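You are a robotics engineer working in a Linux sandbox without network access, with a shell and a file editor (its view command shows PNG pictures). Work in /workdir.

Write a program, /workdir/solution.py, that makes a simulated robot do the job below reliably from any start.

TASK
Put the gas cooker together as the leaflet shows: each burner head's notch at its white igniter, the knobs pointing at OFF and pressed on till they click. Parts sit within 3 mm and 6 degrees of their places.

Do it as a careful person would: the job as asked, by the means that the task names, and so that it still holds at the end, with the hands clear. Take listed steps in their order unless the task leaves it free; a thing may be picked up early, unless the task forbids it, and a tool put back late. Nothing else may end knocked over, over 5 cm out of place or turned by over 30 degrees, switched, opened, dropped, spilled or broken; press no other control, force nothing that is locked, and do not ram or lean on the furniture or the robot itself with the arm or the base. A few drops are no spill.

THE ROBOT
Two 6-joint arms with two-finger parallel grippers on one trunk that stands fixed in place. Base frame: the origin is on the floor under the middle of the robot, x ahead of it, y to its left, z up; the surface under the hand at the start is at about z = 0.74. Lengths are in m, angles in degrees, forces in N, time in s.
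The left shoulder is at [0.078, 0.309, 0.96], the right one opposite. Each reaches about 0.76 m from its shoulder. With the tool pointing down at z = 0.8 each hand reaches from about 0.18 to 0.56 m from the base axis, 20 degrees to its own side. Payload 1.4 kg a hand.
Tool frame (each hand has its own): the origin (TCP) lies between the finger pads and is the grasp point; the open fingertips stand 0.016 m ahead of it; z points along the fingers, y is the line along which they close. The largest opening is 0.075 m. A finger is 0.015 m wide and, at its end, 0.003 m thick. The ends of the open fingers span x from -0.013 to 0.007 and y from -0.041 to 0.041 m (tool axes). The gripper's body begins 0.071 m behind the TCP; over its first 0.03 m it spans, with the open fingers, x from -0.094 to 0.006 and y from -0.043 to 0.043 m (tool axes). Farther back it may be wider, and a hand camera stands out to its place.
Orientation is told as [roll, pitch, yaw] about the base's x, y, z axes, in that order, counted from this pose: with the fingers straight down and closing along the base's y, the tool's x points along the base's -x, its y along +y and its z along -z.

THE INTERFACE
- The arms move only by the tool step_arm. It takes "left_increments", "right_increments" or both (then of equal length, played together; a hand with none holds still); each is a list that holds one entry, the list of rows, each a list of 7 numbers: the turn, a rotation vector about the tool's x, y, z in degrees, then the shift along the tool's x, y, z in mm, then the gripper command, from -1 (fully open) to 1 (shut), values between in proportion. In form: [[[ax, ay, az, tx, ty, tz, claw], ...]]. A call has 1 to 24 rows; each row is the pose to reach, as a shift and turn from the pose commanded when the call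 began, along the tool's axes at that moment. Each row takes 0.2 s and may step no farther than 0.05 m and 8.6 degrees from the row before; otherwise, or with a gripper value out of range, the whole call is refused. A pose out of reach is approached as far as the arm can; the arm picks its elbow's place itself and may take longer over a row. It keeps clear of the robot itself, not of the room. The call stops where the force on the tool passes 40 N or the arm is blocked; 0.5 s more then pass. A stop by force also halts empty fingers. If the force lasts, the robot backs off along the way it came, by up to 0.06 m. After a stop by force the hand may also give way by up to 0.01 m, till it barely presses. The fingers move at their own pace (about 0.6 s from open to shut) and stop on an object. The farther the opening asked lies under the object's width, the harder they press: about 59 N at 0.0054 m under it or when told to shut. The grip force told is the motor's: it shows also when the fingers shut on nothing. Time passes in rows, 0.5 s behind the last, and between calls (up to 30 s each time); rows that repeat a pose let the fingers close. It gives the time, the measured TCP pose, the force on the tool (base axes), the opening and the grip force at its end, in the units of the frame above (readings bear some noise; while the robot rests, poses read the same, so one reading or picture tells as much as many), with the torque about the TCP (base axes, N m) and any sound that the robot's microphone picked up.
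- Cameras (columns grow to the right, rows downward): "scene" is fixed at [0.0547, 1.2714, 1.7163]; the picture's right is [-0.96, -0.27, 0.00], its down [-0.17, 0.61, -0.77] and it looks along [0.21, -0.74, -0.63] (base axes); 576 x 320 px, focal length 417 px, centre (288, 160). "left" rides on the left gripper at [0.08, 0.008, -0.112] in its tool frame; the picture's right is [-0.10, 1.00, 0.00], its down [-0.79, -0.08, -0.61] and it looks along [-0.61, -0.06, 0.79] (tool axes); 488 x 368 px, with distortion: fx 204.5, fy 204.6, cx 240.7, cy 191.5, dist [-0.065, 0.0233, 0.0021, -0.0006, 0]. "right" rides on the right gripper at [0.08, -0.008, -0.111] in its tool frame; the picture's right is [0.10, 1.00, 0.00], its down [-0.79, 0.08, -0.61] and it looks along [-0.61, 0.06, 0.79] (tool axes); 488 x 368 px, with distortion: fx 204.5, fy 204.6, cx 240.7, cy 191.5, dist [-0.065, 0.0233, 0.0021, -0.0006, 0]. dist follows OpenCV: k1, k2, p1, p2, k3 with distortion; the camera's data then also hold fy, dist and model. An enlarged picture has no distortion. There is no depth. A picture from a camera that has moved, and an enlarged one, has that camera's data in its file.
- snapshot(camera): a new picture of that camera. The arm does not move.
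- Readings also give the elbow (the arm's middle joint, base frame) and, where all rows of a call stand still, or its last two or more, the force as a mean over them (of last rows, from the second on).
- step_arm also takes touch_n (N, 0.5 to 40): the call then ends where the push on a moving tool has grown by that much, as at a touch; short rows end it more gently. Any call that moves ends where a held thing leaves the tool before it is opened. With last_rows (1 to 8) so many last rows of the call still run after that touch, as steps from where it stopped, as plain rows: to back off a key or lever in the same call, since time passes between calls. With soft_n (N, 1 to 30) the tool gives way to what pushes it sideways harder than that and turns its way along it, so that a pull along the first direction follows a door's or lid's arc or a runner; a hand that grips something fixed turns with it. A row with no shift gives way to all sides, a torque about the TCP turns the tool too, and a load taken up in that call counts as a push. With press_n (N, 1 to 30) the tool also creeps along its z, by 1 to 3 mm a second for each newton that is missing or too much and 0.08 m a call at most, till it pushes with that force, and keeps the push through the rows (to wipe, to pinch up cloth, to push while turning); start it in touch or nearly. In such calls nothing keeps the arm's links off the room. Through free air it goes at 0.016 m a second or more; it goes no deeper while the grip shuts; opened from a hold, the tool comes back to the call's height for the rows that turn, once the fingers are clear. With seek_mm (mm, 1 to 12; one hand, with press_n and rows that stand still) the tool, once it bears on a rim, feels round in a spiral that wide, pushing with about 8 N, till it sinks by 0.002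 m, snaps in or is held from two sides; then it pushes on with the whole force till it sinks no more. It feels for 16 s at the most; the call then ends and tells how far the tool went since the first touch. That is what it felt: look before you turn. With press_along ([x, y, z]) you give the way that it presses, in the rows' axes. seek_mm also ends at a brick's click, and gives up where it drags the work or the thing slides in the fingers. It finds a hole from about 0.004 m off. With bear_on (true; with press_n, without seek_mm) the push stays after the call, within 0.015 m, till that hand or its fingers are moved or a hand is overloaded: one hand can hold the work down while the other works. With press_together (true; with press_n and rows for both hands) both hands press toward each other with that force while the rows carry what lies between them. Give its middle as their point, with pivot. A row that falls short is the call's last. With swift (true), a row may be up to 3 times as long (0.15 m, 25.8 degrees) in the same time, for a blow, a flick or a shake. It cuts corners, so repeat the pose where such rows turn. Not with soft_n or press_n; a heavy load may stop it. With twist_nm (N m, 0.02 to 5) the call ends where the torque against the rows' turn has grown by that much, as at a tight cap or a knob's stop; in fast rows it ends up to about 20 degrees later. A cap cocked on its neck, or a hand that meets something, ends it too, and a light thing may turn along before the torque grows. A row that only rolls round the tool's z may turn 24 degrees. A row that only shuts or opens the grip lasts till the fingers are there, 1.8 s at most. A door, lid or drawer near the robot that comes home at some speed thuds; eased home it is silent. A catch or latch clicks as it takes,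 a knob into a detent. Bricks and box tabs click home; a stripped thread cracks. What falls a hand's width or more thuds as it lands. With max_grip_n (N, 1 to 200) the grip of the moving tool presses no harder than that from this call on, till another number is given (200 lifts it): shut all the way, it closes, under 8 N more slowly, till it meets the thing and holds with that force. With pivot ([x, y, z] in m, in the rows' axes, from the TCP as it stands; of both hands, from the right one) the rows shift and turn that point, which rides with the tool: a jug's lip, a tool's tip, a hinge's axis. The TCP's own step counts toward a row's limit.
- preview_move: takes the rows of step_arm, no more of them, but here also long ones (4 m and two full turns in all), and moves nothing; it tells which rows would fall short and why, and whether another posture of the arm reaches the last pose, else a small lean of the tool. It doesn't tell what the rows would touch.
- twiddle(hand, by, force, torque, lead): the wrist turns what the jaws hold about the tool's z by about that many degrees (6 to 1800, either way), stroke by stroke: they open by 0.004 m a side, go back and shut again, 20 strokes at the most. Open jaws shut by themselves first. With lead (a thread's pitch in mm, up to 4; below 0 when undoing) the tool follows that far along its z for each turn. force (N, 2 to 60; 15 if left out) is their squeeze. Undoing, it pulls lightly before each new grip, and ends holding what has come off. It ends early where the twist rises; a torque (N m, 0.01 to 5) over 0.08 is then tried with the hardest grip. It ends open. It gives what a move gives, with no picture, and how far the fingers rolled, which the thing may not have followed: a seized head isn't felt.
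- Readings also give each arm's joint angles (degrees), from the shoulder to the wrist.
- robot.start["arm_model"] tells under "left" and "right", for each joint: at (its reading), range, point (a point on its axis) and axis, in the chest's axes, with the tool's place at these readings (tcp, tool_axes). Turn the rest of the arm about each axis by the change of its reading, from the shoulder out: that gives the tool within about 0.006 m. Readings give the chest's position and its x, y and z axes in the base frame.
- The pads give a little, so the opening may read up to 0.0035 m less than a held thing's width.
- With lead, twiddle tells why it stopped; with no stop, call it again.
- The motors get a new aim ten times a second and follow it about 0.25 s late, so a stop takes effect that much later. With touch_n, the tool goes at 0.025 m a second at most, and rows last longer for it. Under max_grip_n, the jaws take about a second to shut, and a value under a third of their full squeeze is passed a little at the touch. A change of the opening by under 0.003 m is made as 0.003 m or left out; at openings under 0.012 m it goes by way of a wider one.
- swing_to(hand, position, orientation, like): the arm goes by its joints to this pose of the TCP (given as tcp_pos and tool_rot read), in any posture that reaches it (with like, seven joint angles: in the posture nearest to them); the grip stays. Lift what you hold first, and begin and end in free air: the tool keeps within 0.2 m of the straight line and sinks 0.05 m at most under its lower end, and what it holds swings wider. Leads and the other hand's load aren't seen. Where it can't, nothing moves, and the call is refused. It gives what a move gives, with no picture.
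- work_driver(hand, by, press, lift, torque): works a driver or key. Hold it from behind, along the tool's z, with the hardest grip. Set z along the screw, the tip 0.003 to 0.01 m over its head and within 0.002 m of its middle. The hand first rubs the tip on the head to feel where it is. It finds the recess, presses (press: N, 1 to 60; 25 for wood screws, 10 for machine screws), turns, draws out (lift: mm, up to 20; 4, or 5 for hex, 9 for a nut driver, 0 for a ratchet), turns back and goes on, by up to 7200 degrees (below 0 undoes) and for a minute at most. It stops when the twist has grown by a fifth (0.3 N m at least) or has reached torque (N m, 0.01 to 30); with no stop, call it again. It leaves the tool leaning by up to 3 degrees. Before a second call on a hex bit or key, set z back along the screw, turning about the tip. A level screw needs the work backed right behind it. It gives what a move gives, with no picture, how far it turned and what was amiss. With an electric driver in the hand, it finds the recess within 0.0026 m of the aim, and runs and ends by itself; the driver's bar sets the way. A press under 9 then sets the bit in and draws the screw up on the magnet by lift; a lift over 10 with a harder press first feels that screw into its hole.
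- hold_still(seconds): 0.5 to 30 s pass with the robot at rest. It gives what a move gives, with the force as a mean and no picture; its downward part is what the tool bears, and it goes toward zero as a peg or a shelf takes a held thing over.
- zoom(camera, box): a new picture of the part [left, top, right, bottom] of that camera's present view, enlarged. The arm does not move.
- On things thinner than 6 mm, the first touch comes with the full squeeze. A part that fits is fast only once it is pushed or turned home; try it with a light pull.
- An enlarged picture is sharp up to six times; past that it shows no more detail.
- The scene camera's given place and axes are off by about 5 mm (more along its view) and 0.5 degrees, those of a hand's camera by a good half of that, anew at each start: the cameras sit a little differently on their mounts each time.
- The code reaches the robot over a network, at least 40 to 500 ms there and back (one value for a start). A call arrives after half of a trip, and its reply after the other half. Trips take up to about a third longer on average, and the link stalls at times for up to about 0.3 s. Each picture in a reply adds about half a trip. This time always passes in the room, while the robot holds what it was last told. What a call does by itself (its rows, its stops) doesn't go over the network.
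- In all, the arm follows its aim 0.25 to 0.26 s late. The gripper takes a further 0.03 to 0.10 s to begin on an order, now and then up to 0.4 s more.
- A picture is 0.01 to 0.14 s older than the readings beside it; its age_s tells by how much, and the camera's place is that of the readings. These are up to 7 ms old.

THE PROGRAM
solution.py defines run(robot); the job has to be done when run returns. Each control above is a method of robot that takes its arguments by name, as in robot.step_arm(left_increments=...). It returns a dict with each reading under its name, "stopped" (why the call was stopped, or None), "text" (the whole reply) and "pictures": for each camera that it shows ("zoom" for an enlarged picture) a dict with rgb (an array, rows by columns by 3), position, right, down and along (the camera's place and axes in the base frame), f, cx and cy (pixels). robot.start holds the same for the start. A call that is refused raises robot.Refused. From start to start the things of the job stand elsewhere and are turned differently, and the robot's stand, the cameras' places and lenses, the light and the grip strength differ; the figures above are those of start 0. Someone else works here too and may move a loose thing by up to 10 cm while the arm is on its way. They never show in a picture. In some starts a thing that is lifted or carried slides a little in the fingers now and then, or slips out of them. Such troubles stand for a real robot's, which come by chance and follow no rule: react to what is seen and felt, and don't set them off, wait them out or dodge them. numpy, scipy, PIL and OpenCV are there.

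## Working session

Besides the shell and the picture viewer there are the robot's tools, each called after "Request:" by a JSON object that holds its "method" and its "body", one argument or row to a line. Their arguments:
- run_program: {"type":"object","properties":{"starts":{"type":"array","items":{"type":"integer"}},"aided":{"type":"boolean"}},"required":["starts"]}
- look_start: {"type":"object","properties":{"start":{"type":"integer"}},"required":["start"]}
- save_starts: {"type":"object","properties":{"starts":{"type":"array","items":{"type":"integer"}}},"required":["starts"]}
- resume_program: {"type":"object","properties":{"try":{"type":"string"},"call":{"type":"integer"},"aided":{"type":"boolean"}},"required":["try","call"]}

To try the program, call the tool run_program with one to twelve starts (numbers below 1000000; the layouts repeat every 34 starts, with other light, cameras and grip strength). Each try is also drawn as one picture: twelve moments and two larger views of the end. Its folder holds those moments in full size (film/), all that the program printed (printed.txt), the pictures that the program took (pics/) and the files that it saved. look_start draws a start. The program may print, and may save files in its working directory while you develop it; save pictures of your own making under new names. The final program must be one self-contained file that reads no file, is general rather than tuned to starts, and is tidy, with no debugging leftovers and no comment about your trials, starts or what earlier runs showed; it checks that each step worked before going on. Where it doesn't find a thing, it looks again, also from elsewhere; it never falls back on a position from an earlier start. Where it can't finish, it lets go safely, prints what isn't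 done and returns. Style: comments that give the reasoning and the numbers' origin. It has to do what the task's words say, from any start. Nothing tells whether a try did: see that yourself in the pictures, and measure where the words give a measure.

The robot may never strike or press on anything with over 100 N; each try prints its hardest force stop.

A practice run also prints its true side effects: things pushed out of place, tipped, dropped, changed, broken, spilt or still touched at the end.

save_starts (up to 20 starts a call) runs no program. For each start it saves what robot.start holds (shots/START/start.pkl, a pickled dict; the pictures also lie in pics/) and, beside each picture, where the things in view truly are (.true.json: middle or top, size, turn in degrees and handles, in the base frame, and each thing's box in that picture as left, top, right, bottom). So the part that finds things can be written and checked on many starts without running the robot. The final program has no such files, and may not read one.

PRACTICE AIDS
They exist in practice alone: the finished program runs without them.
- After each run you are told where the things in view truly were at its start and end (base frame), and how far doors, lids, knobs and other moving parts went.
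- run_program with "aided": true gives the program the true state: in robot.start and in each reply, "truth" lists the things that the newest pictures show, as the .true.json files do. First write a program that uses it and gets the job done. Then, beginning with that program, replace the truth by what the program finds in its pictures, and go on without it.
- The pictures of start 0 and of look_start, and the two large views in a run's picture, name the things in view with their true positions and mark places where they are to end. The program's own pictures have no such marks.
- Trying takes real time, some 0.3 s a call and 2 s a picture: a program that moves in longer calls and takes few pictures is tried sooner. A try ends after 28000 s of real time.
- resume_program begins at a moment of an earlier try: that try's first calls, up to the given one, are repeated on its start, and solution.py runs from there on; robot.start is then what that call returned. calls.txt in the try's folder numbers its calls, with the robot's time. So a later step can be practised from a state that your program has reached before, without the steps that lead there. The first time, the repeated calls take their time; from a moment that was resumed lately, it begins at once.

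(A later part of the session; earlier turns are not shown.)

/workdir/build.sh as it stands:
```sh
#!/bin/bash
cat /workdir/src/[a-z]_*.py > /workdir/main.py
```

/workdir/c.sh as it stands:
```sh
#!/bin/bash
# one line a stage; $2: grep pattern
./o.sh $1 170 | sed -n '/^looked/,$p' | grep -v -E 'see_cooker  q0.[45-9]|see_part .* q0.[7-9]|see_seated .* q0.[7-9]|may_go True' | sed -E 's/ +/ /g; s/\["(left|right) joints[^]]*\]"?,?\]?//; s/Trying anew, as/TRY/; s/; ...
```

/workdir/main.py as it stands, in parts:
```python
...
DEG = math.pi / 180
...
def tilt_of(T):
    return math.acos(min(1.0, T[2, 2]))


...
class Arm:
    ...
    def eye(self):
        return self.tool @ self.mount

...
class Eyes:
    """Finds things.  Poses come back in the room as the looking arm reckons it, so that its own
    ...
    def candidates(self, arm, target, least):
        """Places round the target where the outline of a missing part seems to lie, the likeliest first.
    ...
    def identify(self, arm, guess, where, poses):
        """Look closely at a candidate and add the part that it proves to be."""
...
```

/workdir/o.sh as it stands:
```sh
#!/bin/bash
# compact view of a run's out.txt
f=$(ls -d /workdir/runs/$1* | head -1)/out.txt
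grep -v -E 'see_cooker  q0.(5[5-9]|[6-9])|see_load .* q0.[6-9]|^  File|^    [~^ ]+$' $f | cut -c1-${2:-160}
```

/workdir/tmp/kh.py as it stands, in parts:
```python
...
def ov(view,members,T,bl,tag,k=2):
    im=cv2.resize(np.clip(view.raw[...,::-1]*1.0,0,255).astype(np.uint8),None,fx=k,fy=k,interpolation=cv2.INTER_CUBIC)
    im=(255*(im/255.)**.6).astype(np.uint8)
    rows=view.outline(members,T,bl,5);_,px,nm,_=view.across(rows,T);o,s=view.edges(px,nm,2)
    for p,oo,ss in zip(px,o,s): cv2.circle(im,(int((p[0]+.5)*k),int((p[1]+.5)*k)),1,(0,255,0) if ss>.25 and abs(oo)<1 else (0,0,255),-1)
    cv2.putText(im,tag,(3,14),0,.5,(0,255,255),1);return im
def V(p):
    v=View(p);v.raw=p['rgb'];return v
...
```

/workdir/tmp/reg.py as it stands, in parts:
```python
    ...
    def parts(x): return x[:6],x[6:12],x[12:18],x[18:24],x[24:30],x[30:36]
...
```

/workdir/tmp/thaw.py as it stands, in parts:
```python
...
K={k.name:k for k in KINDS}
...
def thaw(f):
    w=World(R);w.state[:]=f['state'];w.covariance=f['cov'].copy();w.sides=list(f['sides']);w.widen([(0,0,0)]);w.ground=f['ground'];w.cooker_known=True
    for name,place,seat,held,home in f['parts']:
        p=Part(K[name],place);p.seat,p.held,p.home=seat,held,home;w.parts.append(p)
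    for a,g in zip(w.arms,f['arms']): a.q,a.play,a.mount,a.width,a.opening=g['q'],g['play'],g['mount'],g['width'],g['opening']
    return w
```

```bash
cd /workdir && cat tmp/thaw.py tmp/kh.py; ls runs/023_start29 | head -30; grep -n -E "tile|  id " runs/023_start29/out.txt | cut -c1-260 | head -50
```

```text
import sys,pickle,glob
sys.path[:0]=['/workdir','/workdir/tmp']
import main
from main import *
np.set_printoptions(precision=2,suppress=True,linewidth=200)
K={k.name:k for k in KINDS}
class R:
    start=pickle.load(open(glob.glob('/workdir/shots/*/start.pkl')[0],'rb'))
    class Refused(Exception): pass
def thaw(f):
    w=World(R);w.state[:]=f['state'];w.covariance=f['cov'].copy();w.sides=list(f['sides']);w.widen([(0,0,0)]);w.ground=f['ground'];w.cooker_known=True
    for name,place,seat,held,home in f['parts']:
        p=Part(K[name],place);p.seat,p.held,p.home=seat,held,home;w.parts.append(p)
    for a,g in zip(w.arms,f['arms']): a.q,a.play,a.mount,a.width,a.opening=g['q'],g['play'],g['mount'],g['width'],g['opening']
    return w
import sys,pickle,os
sys.path[:0]=['/workdir','/workdir/tmp']
import main
from main import *
def fix(b):
    for s,*_ in b:
        if not hasattr(s,'fillets'): s.fillets=[]
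    return b
def ov(view,members,T,bl,tag,k=2):
    im=cv2.resize(np.clip(view.raw[...,::-1]*1.0,0,255).astype(np.uint8),None,fx=k,fy=k,interpolation=cv2.INTER_CUBIC)
    im=(255*(im/255.)**.6).astype(np.uint8)
    rows=view.outline(members,T,bl,5);_,px,nm,_=view.across(rows,T);o,s=view.edges(px,nm,2)
    for p,oo,ss in zip(px,o,s): cv2.circle(im,(int((p[0]+.5)*k),int((p[1]+.5)*k)),1,(0,255,0) if ss>.25 and abs(oo)<1 else (0,0,255),-1)
    cv2.putText(im,tag,(3,14),0,.5,(0,255,255),1);return im
def V(p):
    v=View(p);v.raw=p['rgb'];return v
if __name__=='__main__':
    ims=[]
    for r,ns in (('023_start11',(270,271,272,281,287,290)),('023_start5',(322,365,369,376))):
        L={l['n']:l for l in pickle.load(open('runs/%s/log.pkl'%r,'rb'))}
        for n in ns:
            l=L[n];v=V(l['pics'][0]);bl=fix(l['blockers'])
            s=locate(v,KNOB,l['place'],l['doubt'],bl,.004)
            d=between(l['place'],s.place);print(r,n,l['who'],'q%.2f k%.2f'%(s.quality,s.keyed),(d[:3]/MM).round(1),(d[3:]/DEG).round(1))
            if n in(270,290,322,369): ims.append(ov(v,KNOB.members,s.place,bl,str(n))[100:640,150:850])
    cv2.imwrite('tmp/m.png',np.vstack([np.hstack(ims[:2]),np.hstack(ims[2:4])]))
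calls.txt
cases.pkl
film
film.png
log.pkl
moves.pkl
out.txt
ov
pics
plans.pkl
printed.txt
solution.py
135:  tile right [ 0.44 -0.07  0.74] large_head:0.43@0.47,-0.04,0.74 large_head:0.29@0.43,-0.03,0.74 large_head:0.28@0.50,-0.03,0.74 large_head:0.24@0.40,0.08,0.74 17 cpu 4 TRUE []
136:    id large head [ 0.47 -0.04  0.74] 267 large_cap:0.68/0.00/t0 270 large_head:0.56/0.46/t179 272 large_head:0.37/0.43/t144 -> None
137:    id large head [ 0.43 -0.03  0.74] 293 large_head:0.78/0.85/t116 291 large_head:0.74/0.86/t64 292 large_head:0.25/0.70/t117 -> large head [0.441, -0.027, 0.772] tilt 64
141:  tile right [ 0.44 -0.04  0.74] large_head:0.44@0.47,-0.04,0.74 large_head:0.34@0.52,-0.03,0.74 large_head:0.31@0.43,-0.02,0.74 large_head:0.23@0.39,0.10,0.74 19 cpu 4 TRUE []
142:    id large head [ 0.47 -0.04  0.74] 326 large_head:0.71/0.86/t67 319 large_cap:0.68/0.00/t0 322 large_head:0.56/0.52/t179 -> large head [0.489, -0.025, 0.771] tilt 67
146:  tile right [ 0.49 -0.04  0.74] large_head:0.44@0.47,-0.04,0.74 large_head:0.33@0.56,-0.02,0.74 large_head:0.31@0.53,-0.02,0.74 large_head:0.29@0.43,-0.02,0.74 23 cpu 4 TRUE []
147:    id large head [ 0.47 -0.04  0.74] 353 large_head:0.50/0.73/t178 349 flame_ring:0.48/0.00/t0 350 large_cap:0.48/0.00/t0 -> None
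148:    id large head [ 0.56 -0.02  0.74] 375 large_head:0.82/0.86/t114 374 large_head:0.70/0.86/t66 376 large_head:0.54/0.70/t45 -> large head [0.555, 0.003, 0.774] tilt 114
```

```bash
cd /workdir && ./build.sh && cat > tmp/hc.py <<'EOF'
"""replay hunt cases offline:  python tmp/hc.py RUN [cand|id] [n...]"""
import sys,time
from thaw import *
import kh
def load(run): return pickle.load(open('/workdir/runs/%s/cases.pkl'%run,'rb'))
def setup(c):
    w=thaw(c['world']);arm=[a for a in w.arms if a.name==c['arm']][0]
    arm.picture=lambda *a,**k: kh.V(c['pic'])
    return w,arm,Eyes(None,w)
if __name__=='__main__':
    run=sys.argv[1];what=sys.argv[2];ns=list(map(int,sys.argv[3:]));ims=[]
    for c in load(run):
        if c['what']!=what or (ns and c['n'] not in ns): continue
        w,arm,e=setup(c);t0=time.time()
        if what=='cand':
            r=e.candidates(arm,*c['args'])
            print(c['n'],' '.join('%s:%.2f@%.2f,%.2f,%.2f/t%.0f'%(x[1].name.replace(' ','_'),x[0],*x[2],tilt_of(x[3][0])/DEG) for x in r[:5]),len(r),'%.0fs'%(time.time()-t0))
        else:
            res=[];_l=main.locate
            def loc(view,kind,*a,**k):
                s=_l(view,kind,*a,**k);res.append((kind,s,view,a[2]));return s
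            main.locate=loc;m=len(w.parts);g,where,poses=c['args']
            e.identify(arm,K[g],where,poses);main.locate=_l
            res.sort(key=lambda r:-r[1].quality)
            print(c['n'],g,where,' '.join('%s:%.2f/%.2f/t%.0f/L%.0f/s%.2f'%(k.name.replace(' ','_'),s.quality,s.keyed,tilt_of(arm.eye@s.place)/DEG,s.length,getattr(s,'spread',-1)) for k,s,*_ in res[:4]),'->',[(p.kind.name,p.place[:3,3].round(3).tolist(),round(tilt_of(p.place)/DEG)) for p in w.parts[m:]])
            k,s,v,bl=[r for r in res if r[0] is K[g]][0];ims.append(kh.ov(v,k.members,s.place,bl,'%d %s %.2f'%(c['n'],k.name,s.quality),1))
    if ims:
        ims=ims[:12];ims+=[ims[0]*0]*(-len(ims)%3)
        cv2.imwrite('/workdir/tmp/m.png',np.vstack([np.hstack(ims[i:i+3]) for i in range(0,len(ims),3)]))
EOF
export PYTHONPATH=$PYTHONPATH:tmp; python tmp/hc.py 023_start29 cand; python tmp/hc.py 023_start29 id
```

```text
254 large_head:0.48@0.47,-0.04,0.74/t180 large_head:0.29@0.43,-0.03,0.74/t68 large_head:0.28@0.40,0.07,0.74/t68 large_head:0.28@0.50,-0.03,0.74/t68 large_head:0.26@0.40,0.03,0.74/t68 17 6s
306 large_head:0.49@0.47,-0.04,0.74/t180 large_head:0.34@0.52,-0.03,0.74/t68 large_head:0.31@0.43,-0.02,0.74/t68 large_head:0.25@0.48,-0.01,0.74/t112 large_head:0.25@0.39,0.06,0.74/t68 19 5s
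337 large_head:0.50@0.47,-0.04,0.74/t180 large_head:0.33@0.56,-0.02,0.74/t68 large_head:0.31@0.53,-0.02,0.74/t68 large_head:0.29@0.45,-0.02,0.74/t68 large_head:0.25@0.58,-0.08,0.74/t45 23 6s
255 large head [ 0.47 -0.04  0.74] large_head:0.73/0.39/t180/L433/s-1.00 large_head:0.73/0.40/t180/L433/s-1.00 large_head:0.73/0.39/t180/L433/s-1.00 large_cap:0.68/0.00/t0/L187/s-1.00 -> [('large head', [0.472, -0.04, 0.765], 180)]
276 large head [ 0.43 -0.03  0.74] large_head:0.78/0.85/t116/L140/s-1.00 large_head:0.74/0.86/t64/L221/s-1.00 large_head:0.25/0.71/t118/L214/s-1.00 large_head:0.21/0.29/t23/L333/s-1.00 -> [('large head', [0.442, -0.039, 0.767], 64)]
307 large head [ 0.47 -0.04  0.74] large_head:0.72/0.41/t179/L430/s-1.00 large_head:0.72/0.41/t179/L430/s-1.00 large_head:0.71/0.86/t67/L191/s-1.00 large_cap:0.68/0.00/t0/L187/s-1.00 -> [('large head', [0.471, -0.039, 0.765], 179)]
338 large head [ 0.47 -0.04  0.74] large_head:0.73/0.49/t179/L423/s-1.00 flame_ring:0.48/0.00/t0/L261/s-1.00 large_cap:0.48/0.00/t0/L186/s-1.00 large_head:0.37/0.65/t153/L422/s-1.00 -> [('large head', [0.472, -0.039, 0.766], 179)]
359 large head [ 0.56 -0.02  0.74] large_head:0.82/0.86/t114/L127/s-1.00 large_head:0.71/0.86/t66/L188/s-1.00 large_head:0.54/0.57/t45/L234/s-1.00 large_head:0.19/0.35/t42/L152/s-1.00 -> [('large head', [0.555, 0.015, 0.779], 114)]
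```

View /workdir/tmp/m.png

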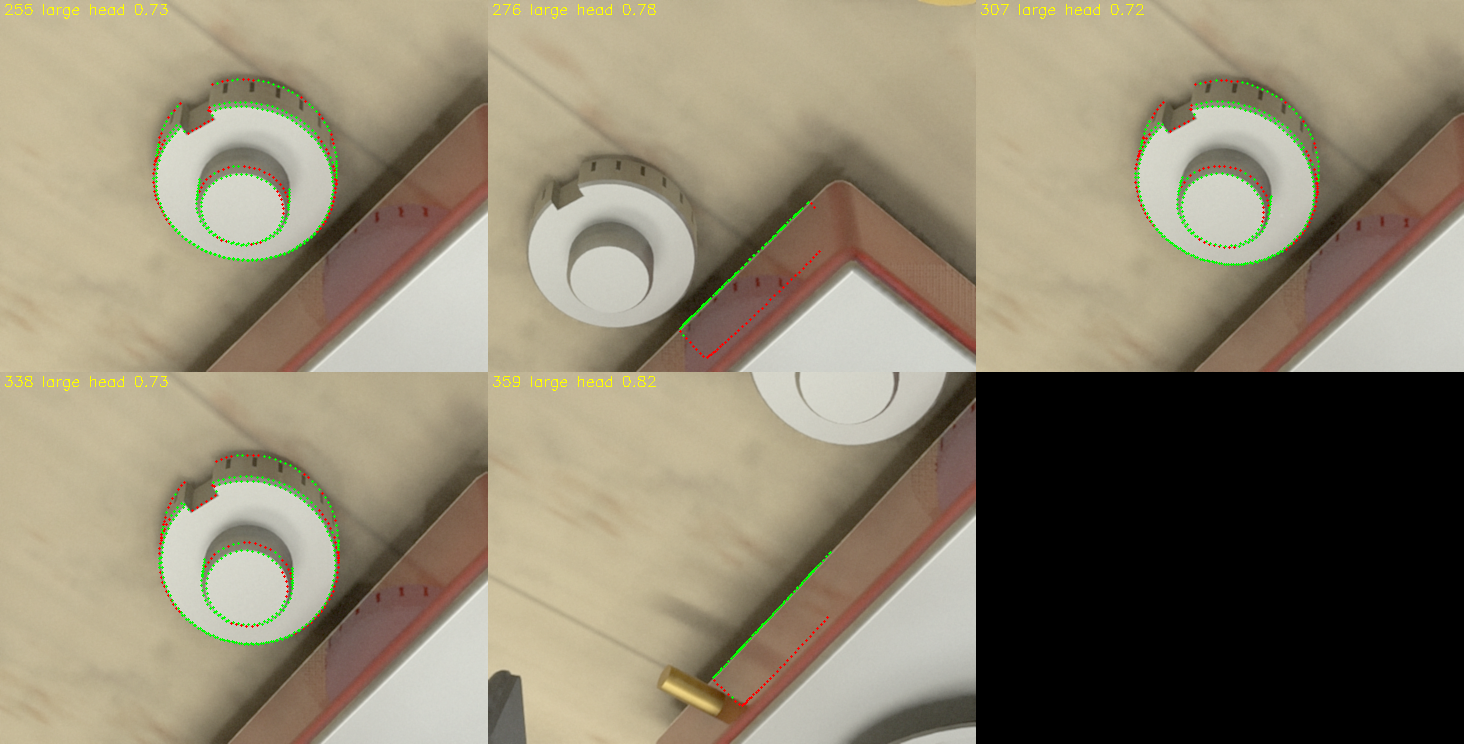

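```bash
cd /workdir && ./c.sh 023_start14 '^(small|large|pan|flame)' 1500 | cut -c1-1500
```

```text
large head left cost 1.1 lean 34 span 57 from [0.427, -0.066, 0.74] t=209 at [-0.6 1.7 0.4|-0.1 0.2 -0.1] held [0.1 -0.4 0.3|0.1 -0.8 -0.1] width 57.2 [-1.4 2.9 53.7|1.3 -0.2 0.0] [-1.3 4.3 30.6|1.4 0.2 -0.1] [-0.5 3.2 24.0|1.1 -0.1 0.0] [-0.4 -0.0 20.5|0.1 0.0 0.0] [-0.1 1.4 9.5|0.4 -0.0 0.0] [-0.1 0.8 0.4|0.3 0.0 0.1] SEATED large head [0.1 1.1 0.0|-0.1 -0.0 0.1]
small head left cost 3.9 lean 12 span 45 from [0.526, 0.457, 0.74] via [0.46 0.43] t=256 at [2.4 1.9 1.3|-0.4 0.4 -0.1] held [1.9 -1.4 2.5|-0.9 -0.9 0.3] width 44.6 release small head [0.459, 0.429, 0.74] lean 11
small head left cost 1.7 lean 48 span 45 from [0.46, 0.43, 0.74] t=285 at [1.9 2.0 0.0|-0.2 0.1 -0.1] 157_see_load small head q0.48 k0.49 [0.9 4.3 1.1|-0.3 -3.1 112.3] held [3.3 3.9 2.5|-0.4 -3.2 112.1] width 44.8 TRY out of reach. 158_see_load small head q0.50 k0.39 [-0.0 0.1 0.0|0.1 0.0 -0.1] release small head [0.423, 0.469, 0.739] tilt 1 lean 46
small head left cost 3.8 lean 0 span 45 from [0.42, 0.47, 0.74] via [0.4 0.53] t=312 NOT THERE
small head left cost 1.6 lean 48 span 45 from [0.419, 0.466, 0.74] t=316 at [0.7 0.8 0.4|-0.1 0.4 0.0] held [-1.4 -1.9 0.8|0.5 0.3 0.1] width 44.4 [-0.1 1.7 43.5|0.1 0.1 -0.6] [-0.2 1.4 21.7|0.6 -0.0 0.1] [-0.1 -0.6 16.3|-0.2 0.1 -0.1] [0.9 2.2 11.6|0.5 -0.2 -0.2] [0.8 2.0 10.9|0.4 -0.2 0.1] [0.8 2.0 10.9|0.4 -0.2 0.1] [0.2 1.1 15.8|-0.2 0.3 0.0] [1.8 3.8 13.3|0.8 -0.3 -0.2] [2.0 5.1 12.2|1.1 -0.5 -0.0] [2.0 5.1 12.2|1.1 -0.5 -0.2] [-0.4 0.5 13.0|-0.5 0.2 0.2] [0.1 0.8 9.5|0.0 0.0 0.2] lag [ 0.01 1.93 0.62 -2.82 0.62 0.56] q [-23.7 58.7 58.3 16.5 0.4 -3.6] [0.3 1.0 9.4|0.1 -0.0 0.2] [0.3 1.0 9.4|0.1 0.0 0.3] [-0.2 -0.7 8.2|-0.2 0.2 -0.2] [-0.3 -1.0 9.3|-0.2 0.2 -0.2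] [-0.9 -0.8 9.8|-0.2 0.2 0.2] [0.9 1.8 11.6|0.6 -0.2 -0.1] [0.8 3.0 12.0|0.9 -0.3 0.0] [0.7 2.9 11.9|0.8 -0.3 0.1] [-0.5 0.1 14.9|-0.2 0.2 0.3] [2.5 4.1 13.7|0.6 -0.5 -0.1] [1.4 4.7 13.0|0.9 -0.2 -0.1] [1.4 4.7 12.9|0.9 -0.2 -0.1] [2.2 5.8 21.0|0.6 -0.3 0.4] [2.8 5.6 21.2|0.6 -0.2 -0.2] [1.1 2.2 15.2|-0.1 0.0 0.1] [3.0 5.6 12.2|1.0 -0.5 -0.2] [2.8 5.8 12.2|1.0 -0.4 -0.3] [2.8 5.8 12.2|1.0 -0.4 -0.1] [-0.2 -0.7 8.3|-0.1 0.0 -0.0] [-0.2 -0.9 9.0|-0.2 0.1 -0.0] [-0.3 -1.0 9.2|-0.2 0.1 0.0] [-0.2 -0.7 5.9|0.2 -0.1 0.1] [-0.4 -0.4 0.4|0.5 -0.0 0.0] SEATED small head [-0.1 0.4 0.0|-0.0 0.1 0.2]
flame ring left cost 2.0 lean 42 span 57 from [0.361, 0.025, 0.74] t=424 at [-0.4 -0.7 0.0|-0.0 -0.1 0.1] held [-0.5 0.5 -0.8|-0.1 0.4 0.1] width 56.8 [-3.7 -2.7 33.9|-0.2 -0.1 -0.3] [-4.9 -0.4 6.8|0.5 0.4 -0.2] [-2.0 -0.9 8.2|-0.1 0.2 -0.2] [-2.3 0.7 7.4|0.4 0.3 -0.3] [-1.3 -0.6 8.4|-0.1 0.2 0.0] [0.2 -1.3 3.5|-0.5 -0.4 -0.0] [0.7 -0.6 0.6|0.2 -0.0 0.1] SEATED flame ring [1.4 -1.2 0.0|0.2 0.1 -0.1]
large cap left cost 2.0 lean 42 span 58 from [0.419, 0.314, 0.74] t=467 at [1.3 -0.7 0.4|0.2 0.1 0.0] held [-0.5 0.2 1.8|0.4 -0.7 0.1] width 57.6 [-0.1 -0.2 28.7|-0.3 0.4 0.1] [-0.4 -0.2 13.4|0.1 -0.2 -0.2] [-0.0 -0.5 3.9|-0.1 -0.5 0.0] [-0.2 -0.2 3.7|0.1 -0.5 -0.2] [-0.1 -0.2 3.6|0.1 -0.5 -0.2] [0.8 -0.3 6.9|0.1 0.3 -0.2] [1.7 -0.4 4.7|-0.1 -0.8 -0.0] [-0.6 -0.1 2.0|0.1 0.5 0.0] SEATED large cap [0.9 -0.3 0.0|-0.0 0.1 0.0]
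small cap left cost 2.4 lean 48 span 46 from [0.438, 0.068, 0.74] t=511 329_see_part small cap q0.69 k0.00 [-0.9 -0.5 -0.0|-0.2 0.2 -2.2] at [-0.4 -0.3 -1.6|0.1 0.2 -0.1] held [-0.8 0.8 0.0|-1.1 -1.3 0.0] width 45.6 [-1.7 -1.2 32.0|0.3 0.2 -0.2] [0.2 -1.1 11.7|0.4 -0.6 -0.1] [-0.4 -1.5 6.0|-0.4 -0.2 -0.1] [0.8 -2.3 5.8|-0.5 -0.3 0.1] [1.0 -2.3 5.8|-0.5 -0.3 0.2] [-2.0 1.1 4.6|0.3 0.6 -0.1] [1.0 -0.3 8.9|-0.1 -0.1 0.7] [-0.8 0.4 2.0|-0.1 -0.4 -0.6] SEATED small cap [2.1 -1.5 0.0|-0.1 -0.4 0.0] TRY the small cap is not on its seat.
small cap left cost 1.7 lean 48 span 46 from [0.653, 0.037, 0.831] ASIDE t=553 359_see_part small cap q0.67 k0.00 [-0.2 -0.1 -0.2|-0.2 -0.2 0.0] at [4.4 -2.5 0.2|0.3 0.9 -0.1] held [0.3 0.4 3.5|1.2 -4.8 0.2] width 45.2 release small cap [0.426, 0.25, 0.741] tilt 1 lean 47
small cap left cost 2.5 lean 48 span 46 from [0.42, 0.25, 0.74] t=577 363_see_part small cap q0.68 k0.00 [-1.4 1.7 0.5|-1.0 -0.5 5.8] at [-1.2 0.7 0.1|-0.1 -0.3 -0.1] held [-1.0 2.6 -2.1|-0.4 -0.5 -0.2] width 45.2 [-0.6 3.2 28.9|0.4 0.2 0.2] [3.0 -0.4 12.4|0.2 -0.4 0.3] [1.4 -1.9 10.2|-0.2 -0.2 -0.2] [0.4 0.1 5.5|-0.3 -0.2 -0.2] [-0.9 2.4 6.9|0.4 0.4 0.3] [0.2 -0.5 1.4|-0.3 -0.4 0.6] SEATED small cap [0.6 -1.5 0.0|-0.1 -0.1 0.1]
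pan support left cost 2.1 lean 48 span 3 from [0.687, 0.608, 0.74] t=615 386_see_part pan support q0.68 k0.65 [-0.8 -1.1 2.2|0.7 0.2 -0.8] 387_see_part pan support q0.64 k0.63 [-0.9 1.2 2.0|0.7 0.2 0.2] at [-0.5 0.1 -1.2|-0.0 0.2 0.1] lag [ 0.1 -3.1 0.47 -2.08 0.41 0.09] q [33.5 68.1 46.7 24.9 24.8 21.5] held [1.1 0.3 -0.0|0.4 -0.0 -0.2] width 3.6 [0.3 4.2 70.4|0.8 -0.4 0.5] lag [-0.05 -0.2 0.58 -2.36 0.87 -0.09] q [ 7.3 45.2 71.6 31.3 38.6 40.8] 392_see_load pan support q0.59 k0.70 [-0.0 -0.0 0.0|-0.0 -0.0 0.0] [-0.4 -0.7 22.4|-0.0 0.0 -0.1] 395_see_load pan support q0.54 k0.70 [0.1 -0.4 0.0|-0.3 -0.1 -0.1] [-1.4 0.5 9.3|-0.1 0.1 0.4] 398_see_load pan support q0.55 k0.71 [-0.0 -0.2 -0.1|-0.2 0.1 -0.0] [-0.8 -0.5 0.8|0.2 -0.1 0.1] 403_see_seated pan support q0.59 k0.57 [-0.6 -0.5 0.3|-0.0 -0.1 0.0] SEATED pan support [0.0 -0.5 0.0|-0.0 -0.1 0.0]
pan support right cost 1.5 lean 42 span 3 from [0.632, -0.287, 0.74] t=657 405_see_part pan support q0.66 k0.64 [-1.5 -0.4 -1.1|0.1 -0.1 -0.3] at [-2.5 -0.8 -0.2|0.1 -0.3 0.3] lag [ 0.1 -2.41 -0.73 -0.53 -0.35 0. ] q [ -6.4 40.8 96.1 7.8 -20.4 -25.4] held [-0.9 -0.1 -0.3|-0.2 -0.2 0.3] width 3.6 [1.8 1.7 72.8|-0.8 -0.5 -0.1] [-0.8 0.9 22.7|0.1 -0.1 -0.1] lag [-0.15 0.43 -0.22 -2.37 -0.26 -0.31] q [ 26.2 57.3 49.2 32.3 -11.6 -13.7] [2.5 -0.9 21.5|-0.3 -0.8 0.1] [2.6 -0.9 20.2|-0.3 -0.8 -0.0] [2.4 -0.9 19.9|-0.3 -0.8 -0.0] [-1.7 1.8 18.6|0.3 0.4 0.1] [-0.9 -0.7 17.1|-0.1 0.1 -0.1] [1.0 0.7 13.5|0.1 -0.4 -0.3] [0.9 0.8 13.2|-0.2 -0.4 0.3] [1.0 0.7 13.0|-0.2 -0.4 0.3] [-1.4 0.6 20.3|-0.1 0.4 0.5] [0.8 -1.2 21.8|-0.1 -0.0 0.1] lag [ 0.21 0.1 0.13 -2.56 0.21 0.34] q [ 26.4 57.9 48.8 32.3 -11.5 -13.3] [2.3 -1.3 17.7|-0.1 -0.6 -0.4] [2.5 -0.8 17.1|-0.2 -0.5 -0.1] [2.4 -0.7 16.9|-0.2 -0.5 -0.1] lag [-0.28 -2.41 -0.73 -0.83 -0.38 -0.04] q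 [ 26.1 57.8 48.8 33.5 -12. -13.9] [-1.5 1.2 14.1|0.0 0.2 -0.2] [-2.2 0.1 18.4|0.0 0.4 -0.1] lag [-0.06 -1.21 0.62 -3.06 -0.57 0.07] q [ 25.9 57.5 49.5 32.5 -12.2 -14. ] [0.4 -0.2 16.5|-0.1 -0.4 0.4] [0.5 -1.9 14.0|-0.1 -0.5 -0.1] [0.3 -1.8 13.8|-0.1 -0.5 -0.1] [-0.3 -2.1 22.6|-0.1 0.1 -0.2] [-1.4 0.9 15.3|0.0 0.0 -0.5] lag [-0.26 0.19 -2.92 -0.42 -0.68 -0.46] q [ 26. 57.3 49.4 33.9 -12. -13.8] [-3.9 2.0 17.7|0.3 0.6 0.3] lag [-0.01 0.27 -0.47 -2.75 0.24 0.45] q [ 26. 57.3 50.3 32.1 -11.7 -13.6] [-1.1 0.0 13.3|-0.0 -0.2 -0.4] [-0.2 -0.2 14.5|-0.0 0.1 0
pan support right cost 3.1 lean 60 span 3 from [0.631, -0.287, 0.74] t=811 531_see_part pan support q0.67 k0.68 [0.7 -1.9 -1.0|-0.3 0.2 -0.4] 532_see_part pan support q0.65 k0.69 [-0.6 1.4 -2.1|-0.3 0.4 0.1] at [1.4 -0.5 -0.6|0.0 0.1 0.1] held [1.1 -0.5 1.3|-0.3 0.2 -0.1] width 3.8 lag [ 0.23 0.18 0.23 -3.72 -0.26 0.12] q [ 23.7 38.2 85.7 -1.4 -17.1 -10.9] [-3.1 -2.6 61.2|-0.0 1.0 0.1] lag [ 0.01 0.21 0.35 -4.05 -0.51 0.16] q [ 23.9 42.1 89.9 -9.9 -16.6 -10.5] 537_see_load pan support q0.58 k0.70 [-0.0 0.0 0.0|-0.0 -0.0 -0.0] [-5.6 -3.7 17.4|0.1 0.8 -1.2] lag [ 0.11 0.17 -1.06 -2.98 -0.82 -0.15] q [ 24.1 42.9 89.9 -11. -17.4 -11.2] 540_see_load pan support q0.57 k0.69 [0.1 0.0 0.0|0.0 -0.0 -0.0] [-0.9 0.0 13.8|-0.1 0.2 0.0] 543_see_load pan support q0.59 k0.69 [0.1 -0.0 0.0|-0.0 -0.0 -0.0] [-1.3 1.2 13.5|0.2 0.4 0.0] 546_see_load pan support q0.59 k0.69 [-0.1 0.0 0.0|0.0 0.0 0.0] [-1.6 1.2 13.7|0.2 0.5 0.0] lag [-0.15 0.45 -0.17 -2.35 -0.23 -0.13] q [ 23.7 43.4 90.2 -13.1 -17.6 -10.9] 549_see_load pan support q0.58 k0.71 [-0.1 0.1 -0.1|0.1 0.1 0.0] [5.0 -1.0 16.0|-0.4 -1.3 0.5] 552_see_load pan support q0.58 k0.71 [0.1 0.0 0.0|0.0 -0.0 -0.0] [8.4 -1.3 16.2|-0.1 -1.6 0.3] 555_see_load pan support q0.57 k0.71 [-0.0 -0.0 -0.0|-0.0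 0.0 0.0] [8.3 -1.3 16.2|-0.1 -1.6 0.3] lag [ 0.17 -2.34 -0.07 -1.07 0.2 -0.36] q [ 24.1 42.4 91.1 -12.1 -16.8 -10.7] 558_see_load pan support q0.59 k0.69 [-0.0 -0.0 0.0|-0.0 -0.0 -0.0] [-2.4 -0.3 13.6|-0.1 -0.0 -0.6] 561_see_load pan support q0.54 k0.6
```

```bash
cd /workdir && grep -h -E "see_load" runs/02[1-3]_*/out.txt -H | awk '{s=$0; gsub(/[][|]/," ",s); n=split(s,a," "); y=a[n]; if (y>6||y<-6) print $0}' | grep -E "head|knob|support" | cut -c6-130 | head -40; echo; grep -h -E "see_part|see_seated" runs/02[1-3]_*/out.txt -H | awk '{s=$0; gsub(/[][|]/," ",s); n=split(s,a," "); y=a[n]; if (y>10||y<-10) print $0}' | grep -E "head|knob|support" | cut -c6-130 | head -40; cat tmp/px.py | head -40
```

```text
021_start11/out.txt:     274_see_load knob q0.39 k0.43 [-0.3 -1.1 -0.5|-0.0 0.7 -99.4]
023_start11/out.txt:     377_see_load knob q0.69 k0.51 [-0.2 0.4 0.0|0.0 0.1 121.7]
023_start11/out.txt:     580_see_load knob q0.87 k0.62 [0.0 0.1 -0.0|0.1 -0.0 -6.3]
023_start14/out.txt:     157_see_load small head q0.48 k0.49 [0.9 4.3 1.1|-0.3 -3.1 112.3]

023_start14/out.txt:     159_see_part small head q0.96 k0.87 [-3.9 0.5 1.7|0.7 0.2 -110.6]
023_start22/out.txt:     100_see_part large head q0.91 k0.89 [-1.2 -3.4 3.3|-0.4 0.2 62.1]
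023_start29/out.txt:     297_see_part large head q0.25 k0.42 [5.0 -6.6 10.1|-10.6 10.0 -110.3]
023_start29/out.txt:     328_see_part large head q0.30 k0.36 [1.9 18.8 21.0|-2.1 0.1 -112.8]
import sys; sys.path.insert(0,'/workdir')
import main
from main import *
np.set_printoptions(precision=2,suppress=True,linewidth=200)
def make(robot):
    a=Arm.__new__(Arm);a.robot=robot;a.name='left';a.foot=np.array([.06,.3,.96]);a.error=np.zeros(9);a.q=None;a.play=0;a.snaps=0;a.opening=0;a.aim=None;a.load=None
    a.note(robot.hold_still(seconds=.5));q0=a.q.copy()
    def show(tag):
        print(tag,'t',a.reply['time'],'F',a.reply['left_force'],'T',a.reply['left_torque'],'dq',(a.q-q0)/DEG,'dp',(forward(a.q)[:3,3]-forward(q0)[:3,3])/MM,'rot',between(forward(q0),forward(a.q))[3:]/DEG,[l for l in a.reply['text'].split('\n') if l and not l.startswith(('time','left_','right_','chest','left joints'))])
    here,*n=(forward(q0+d)[2,3] for d in 1e-4*np.eye(7,6,-1));lever=(np.array(n)-here)/1e-4
    return a,q0,show,lever
```

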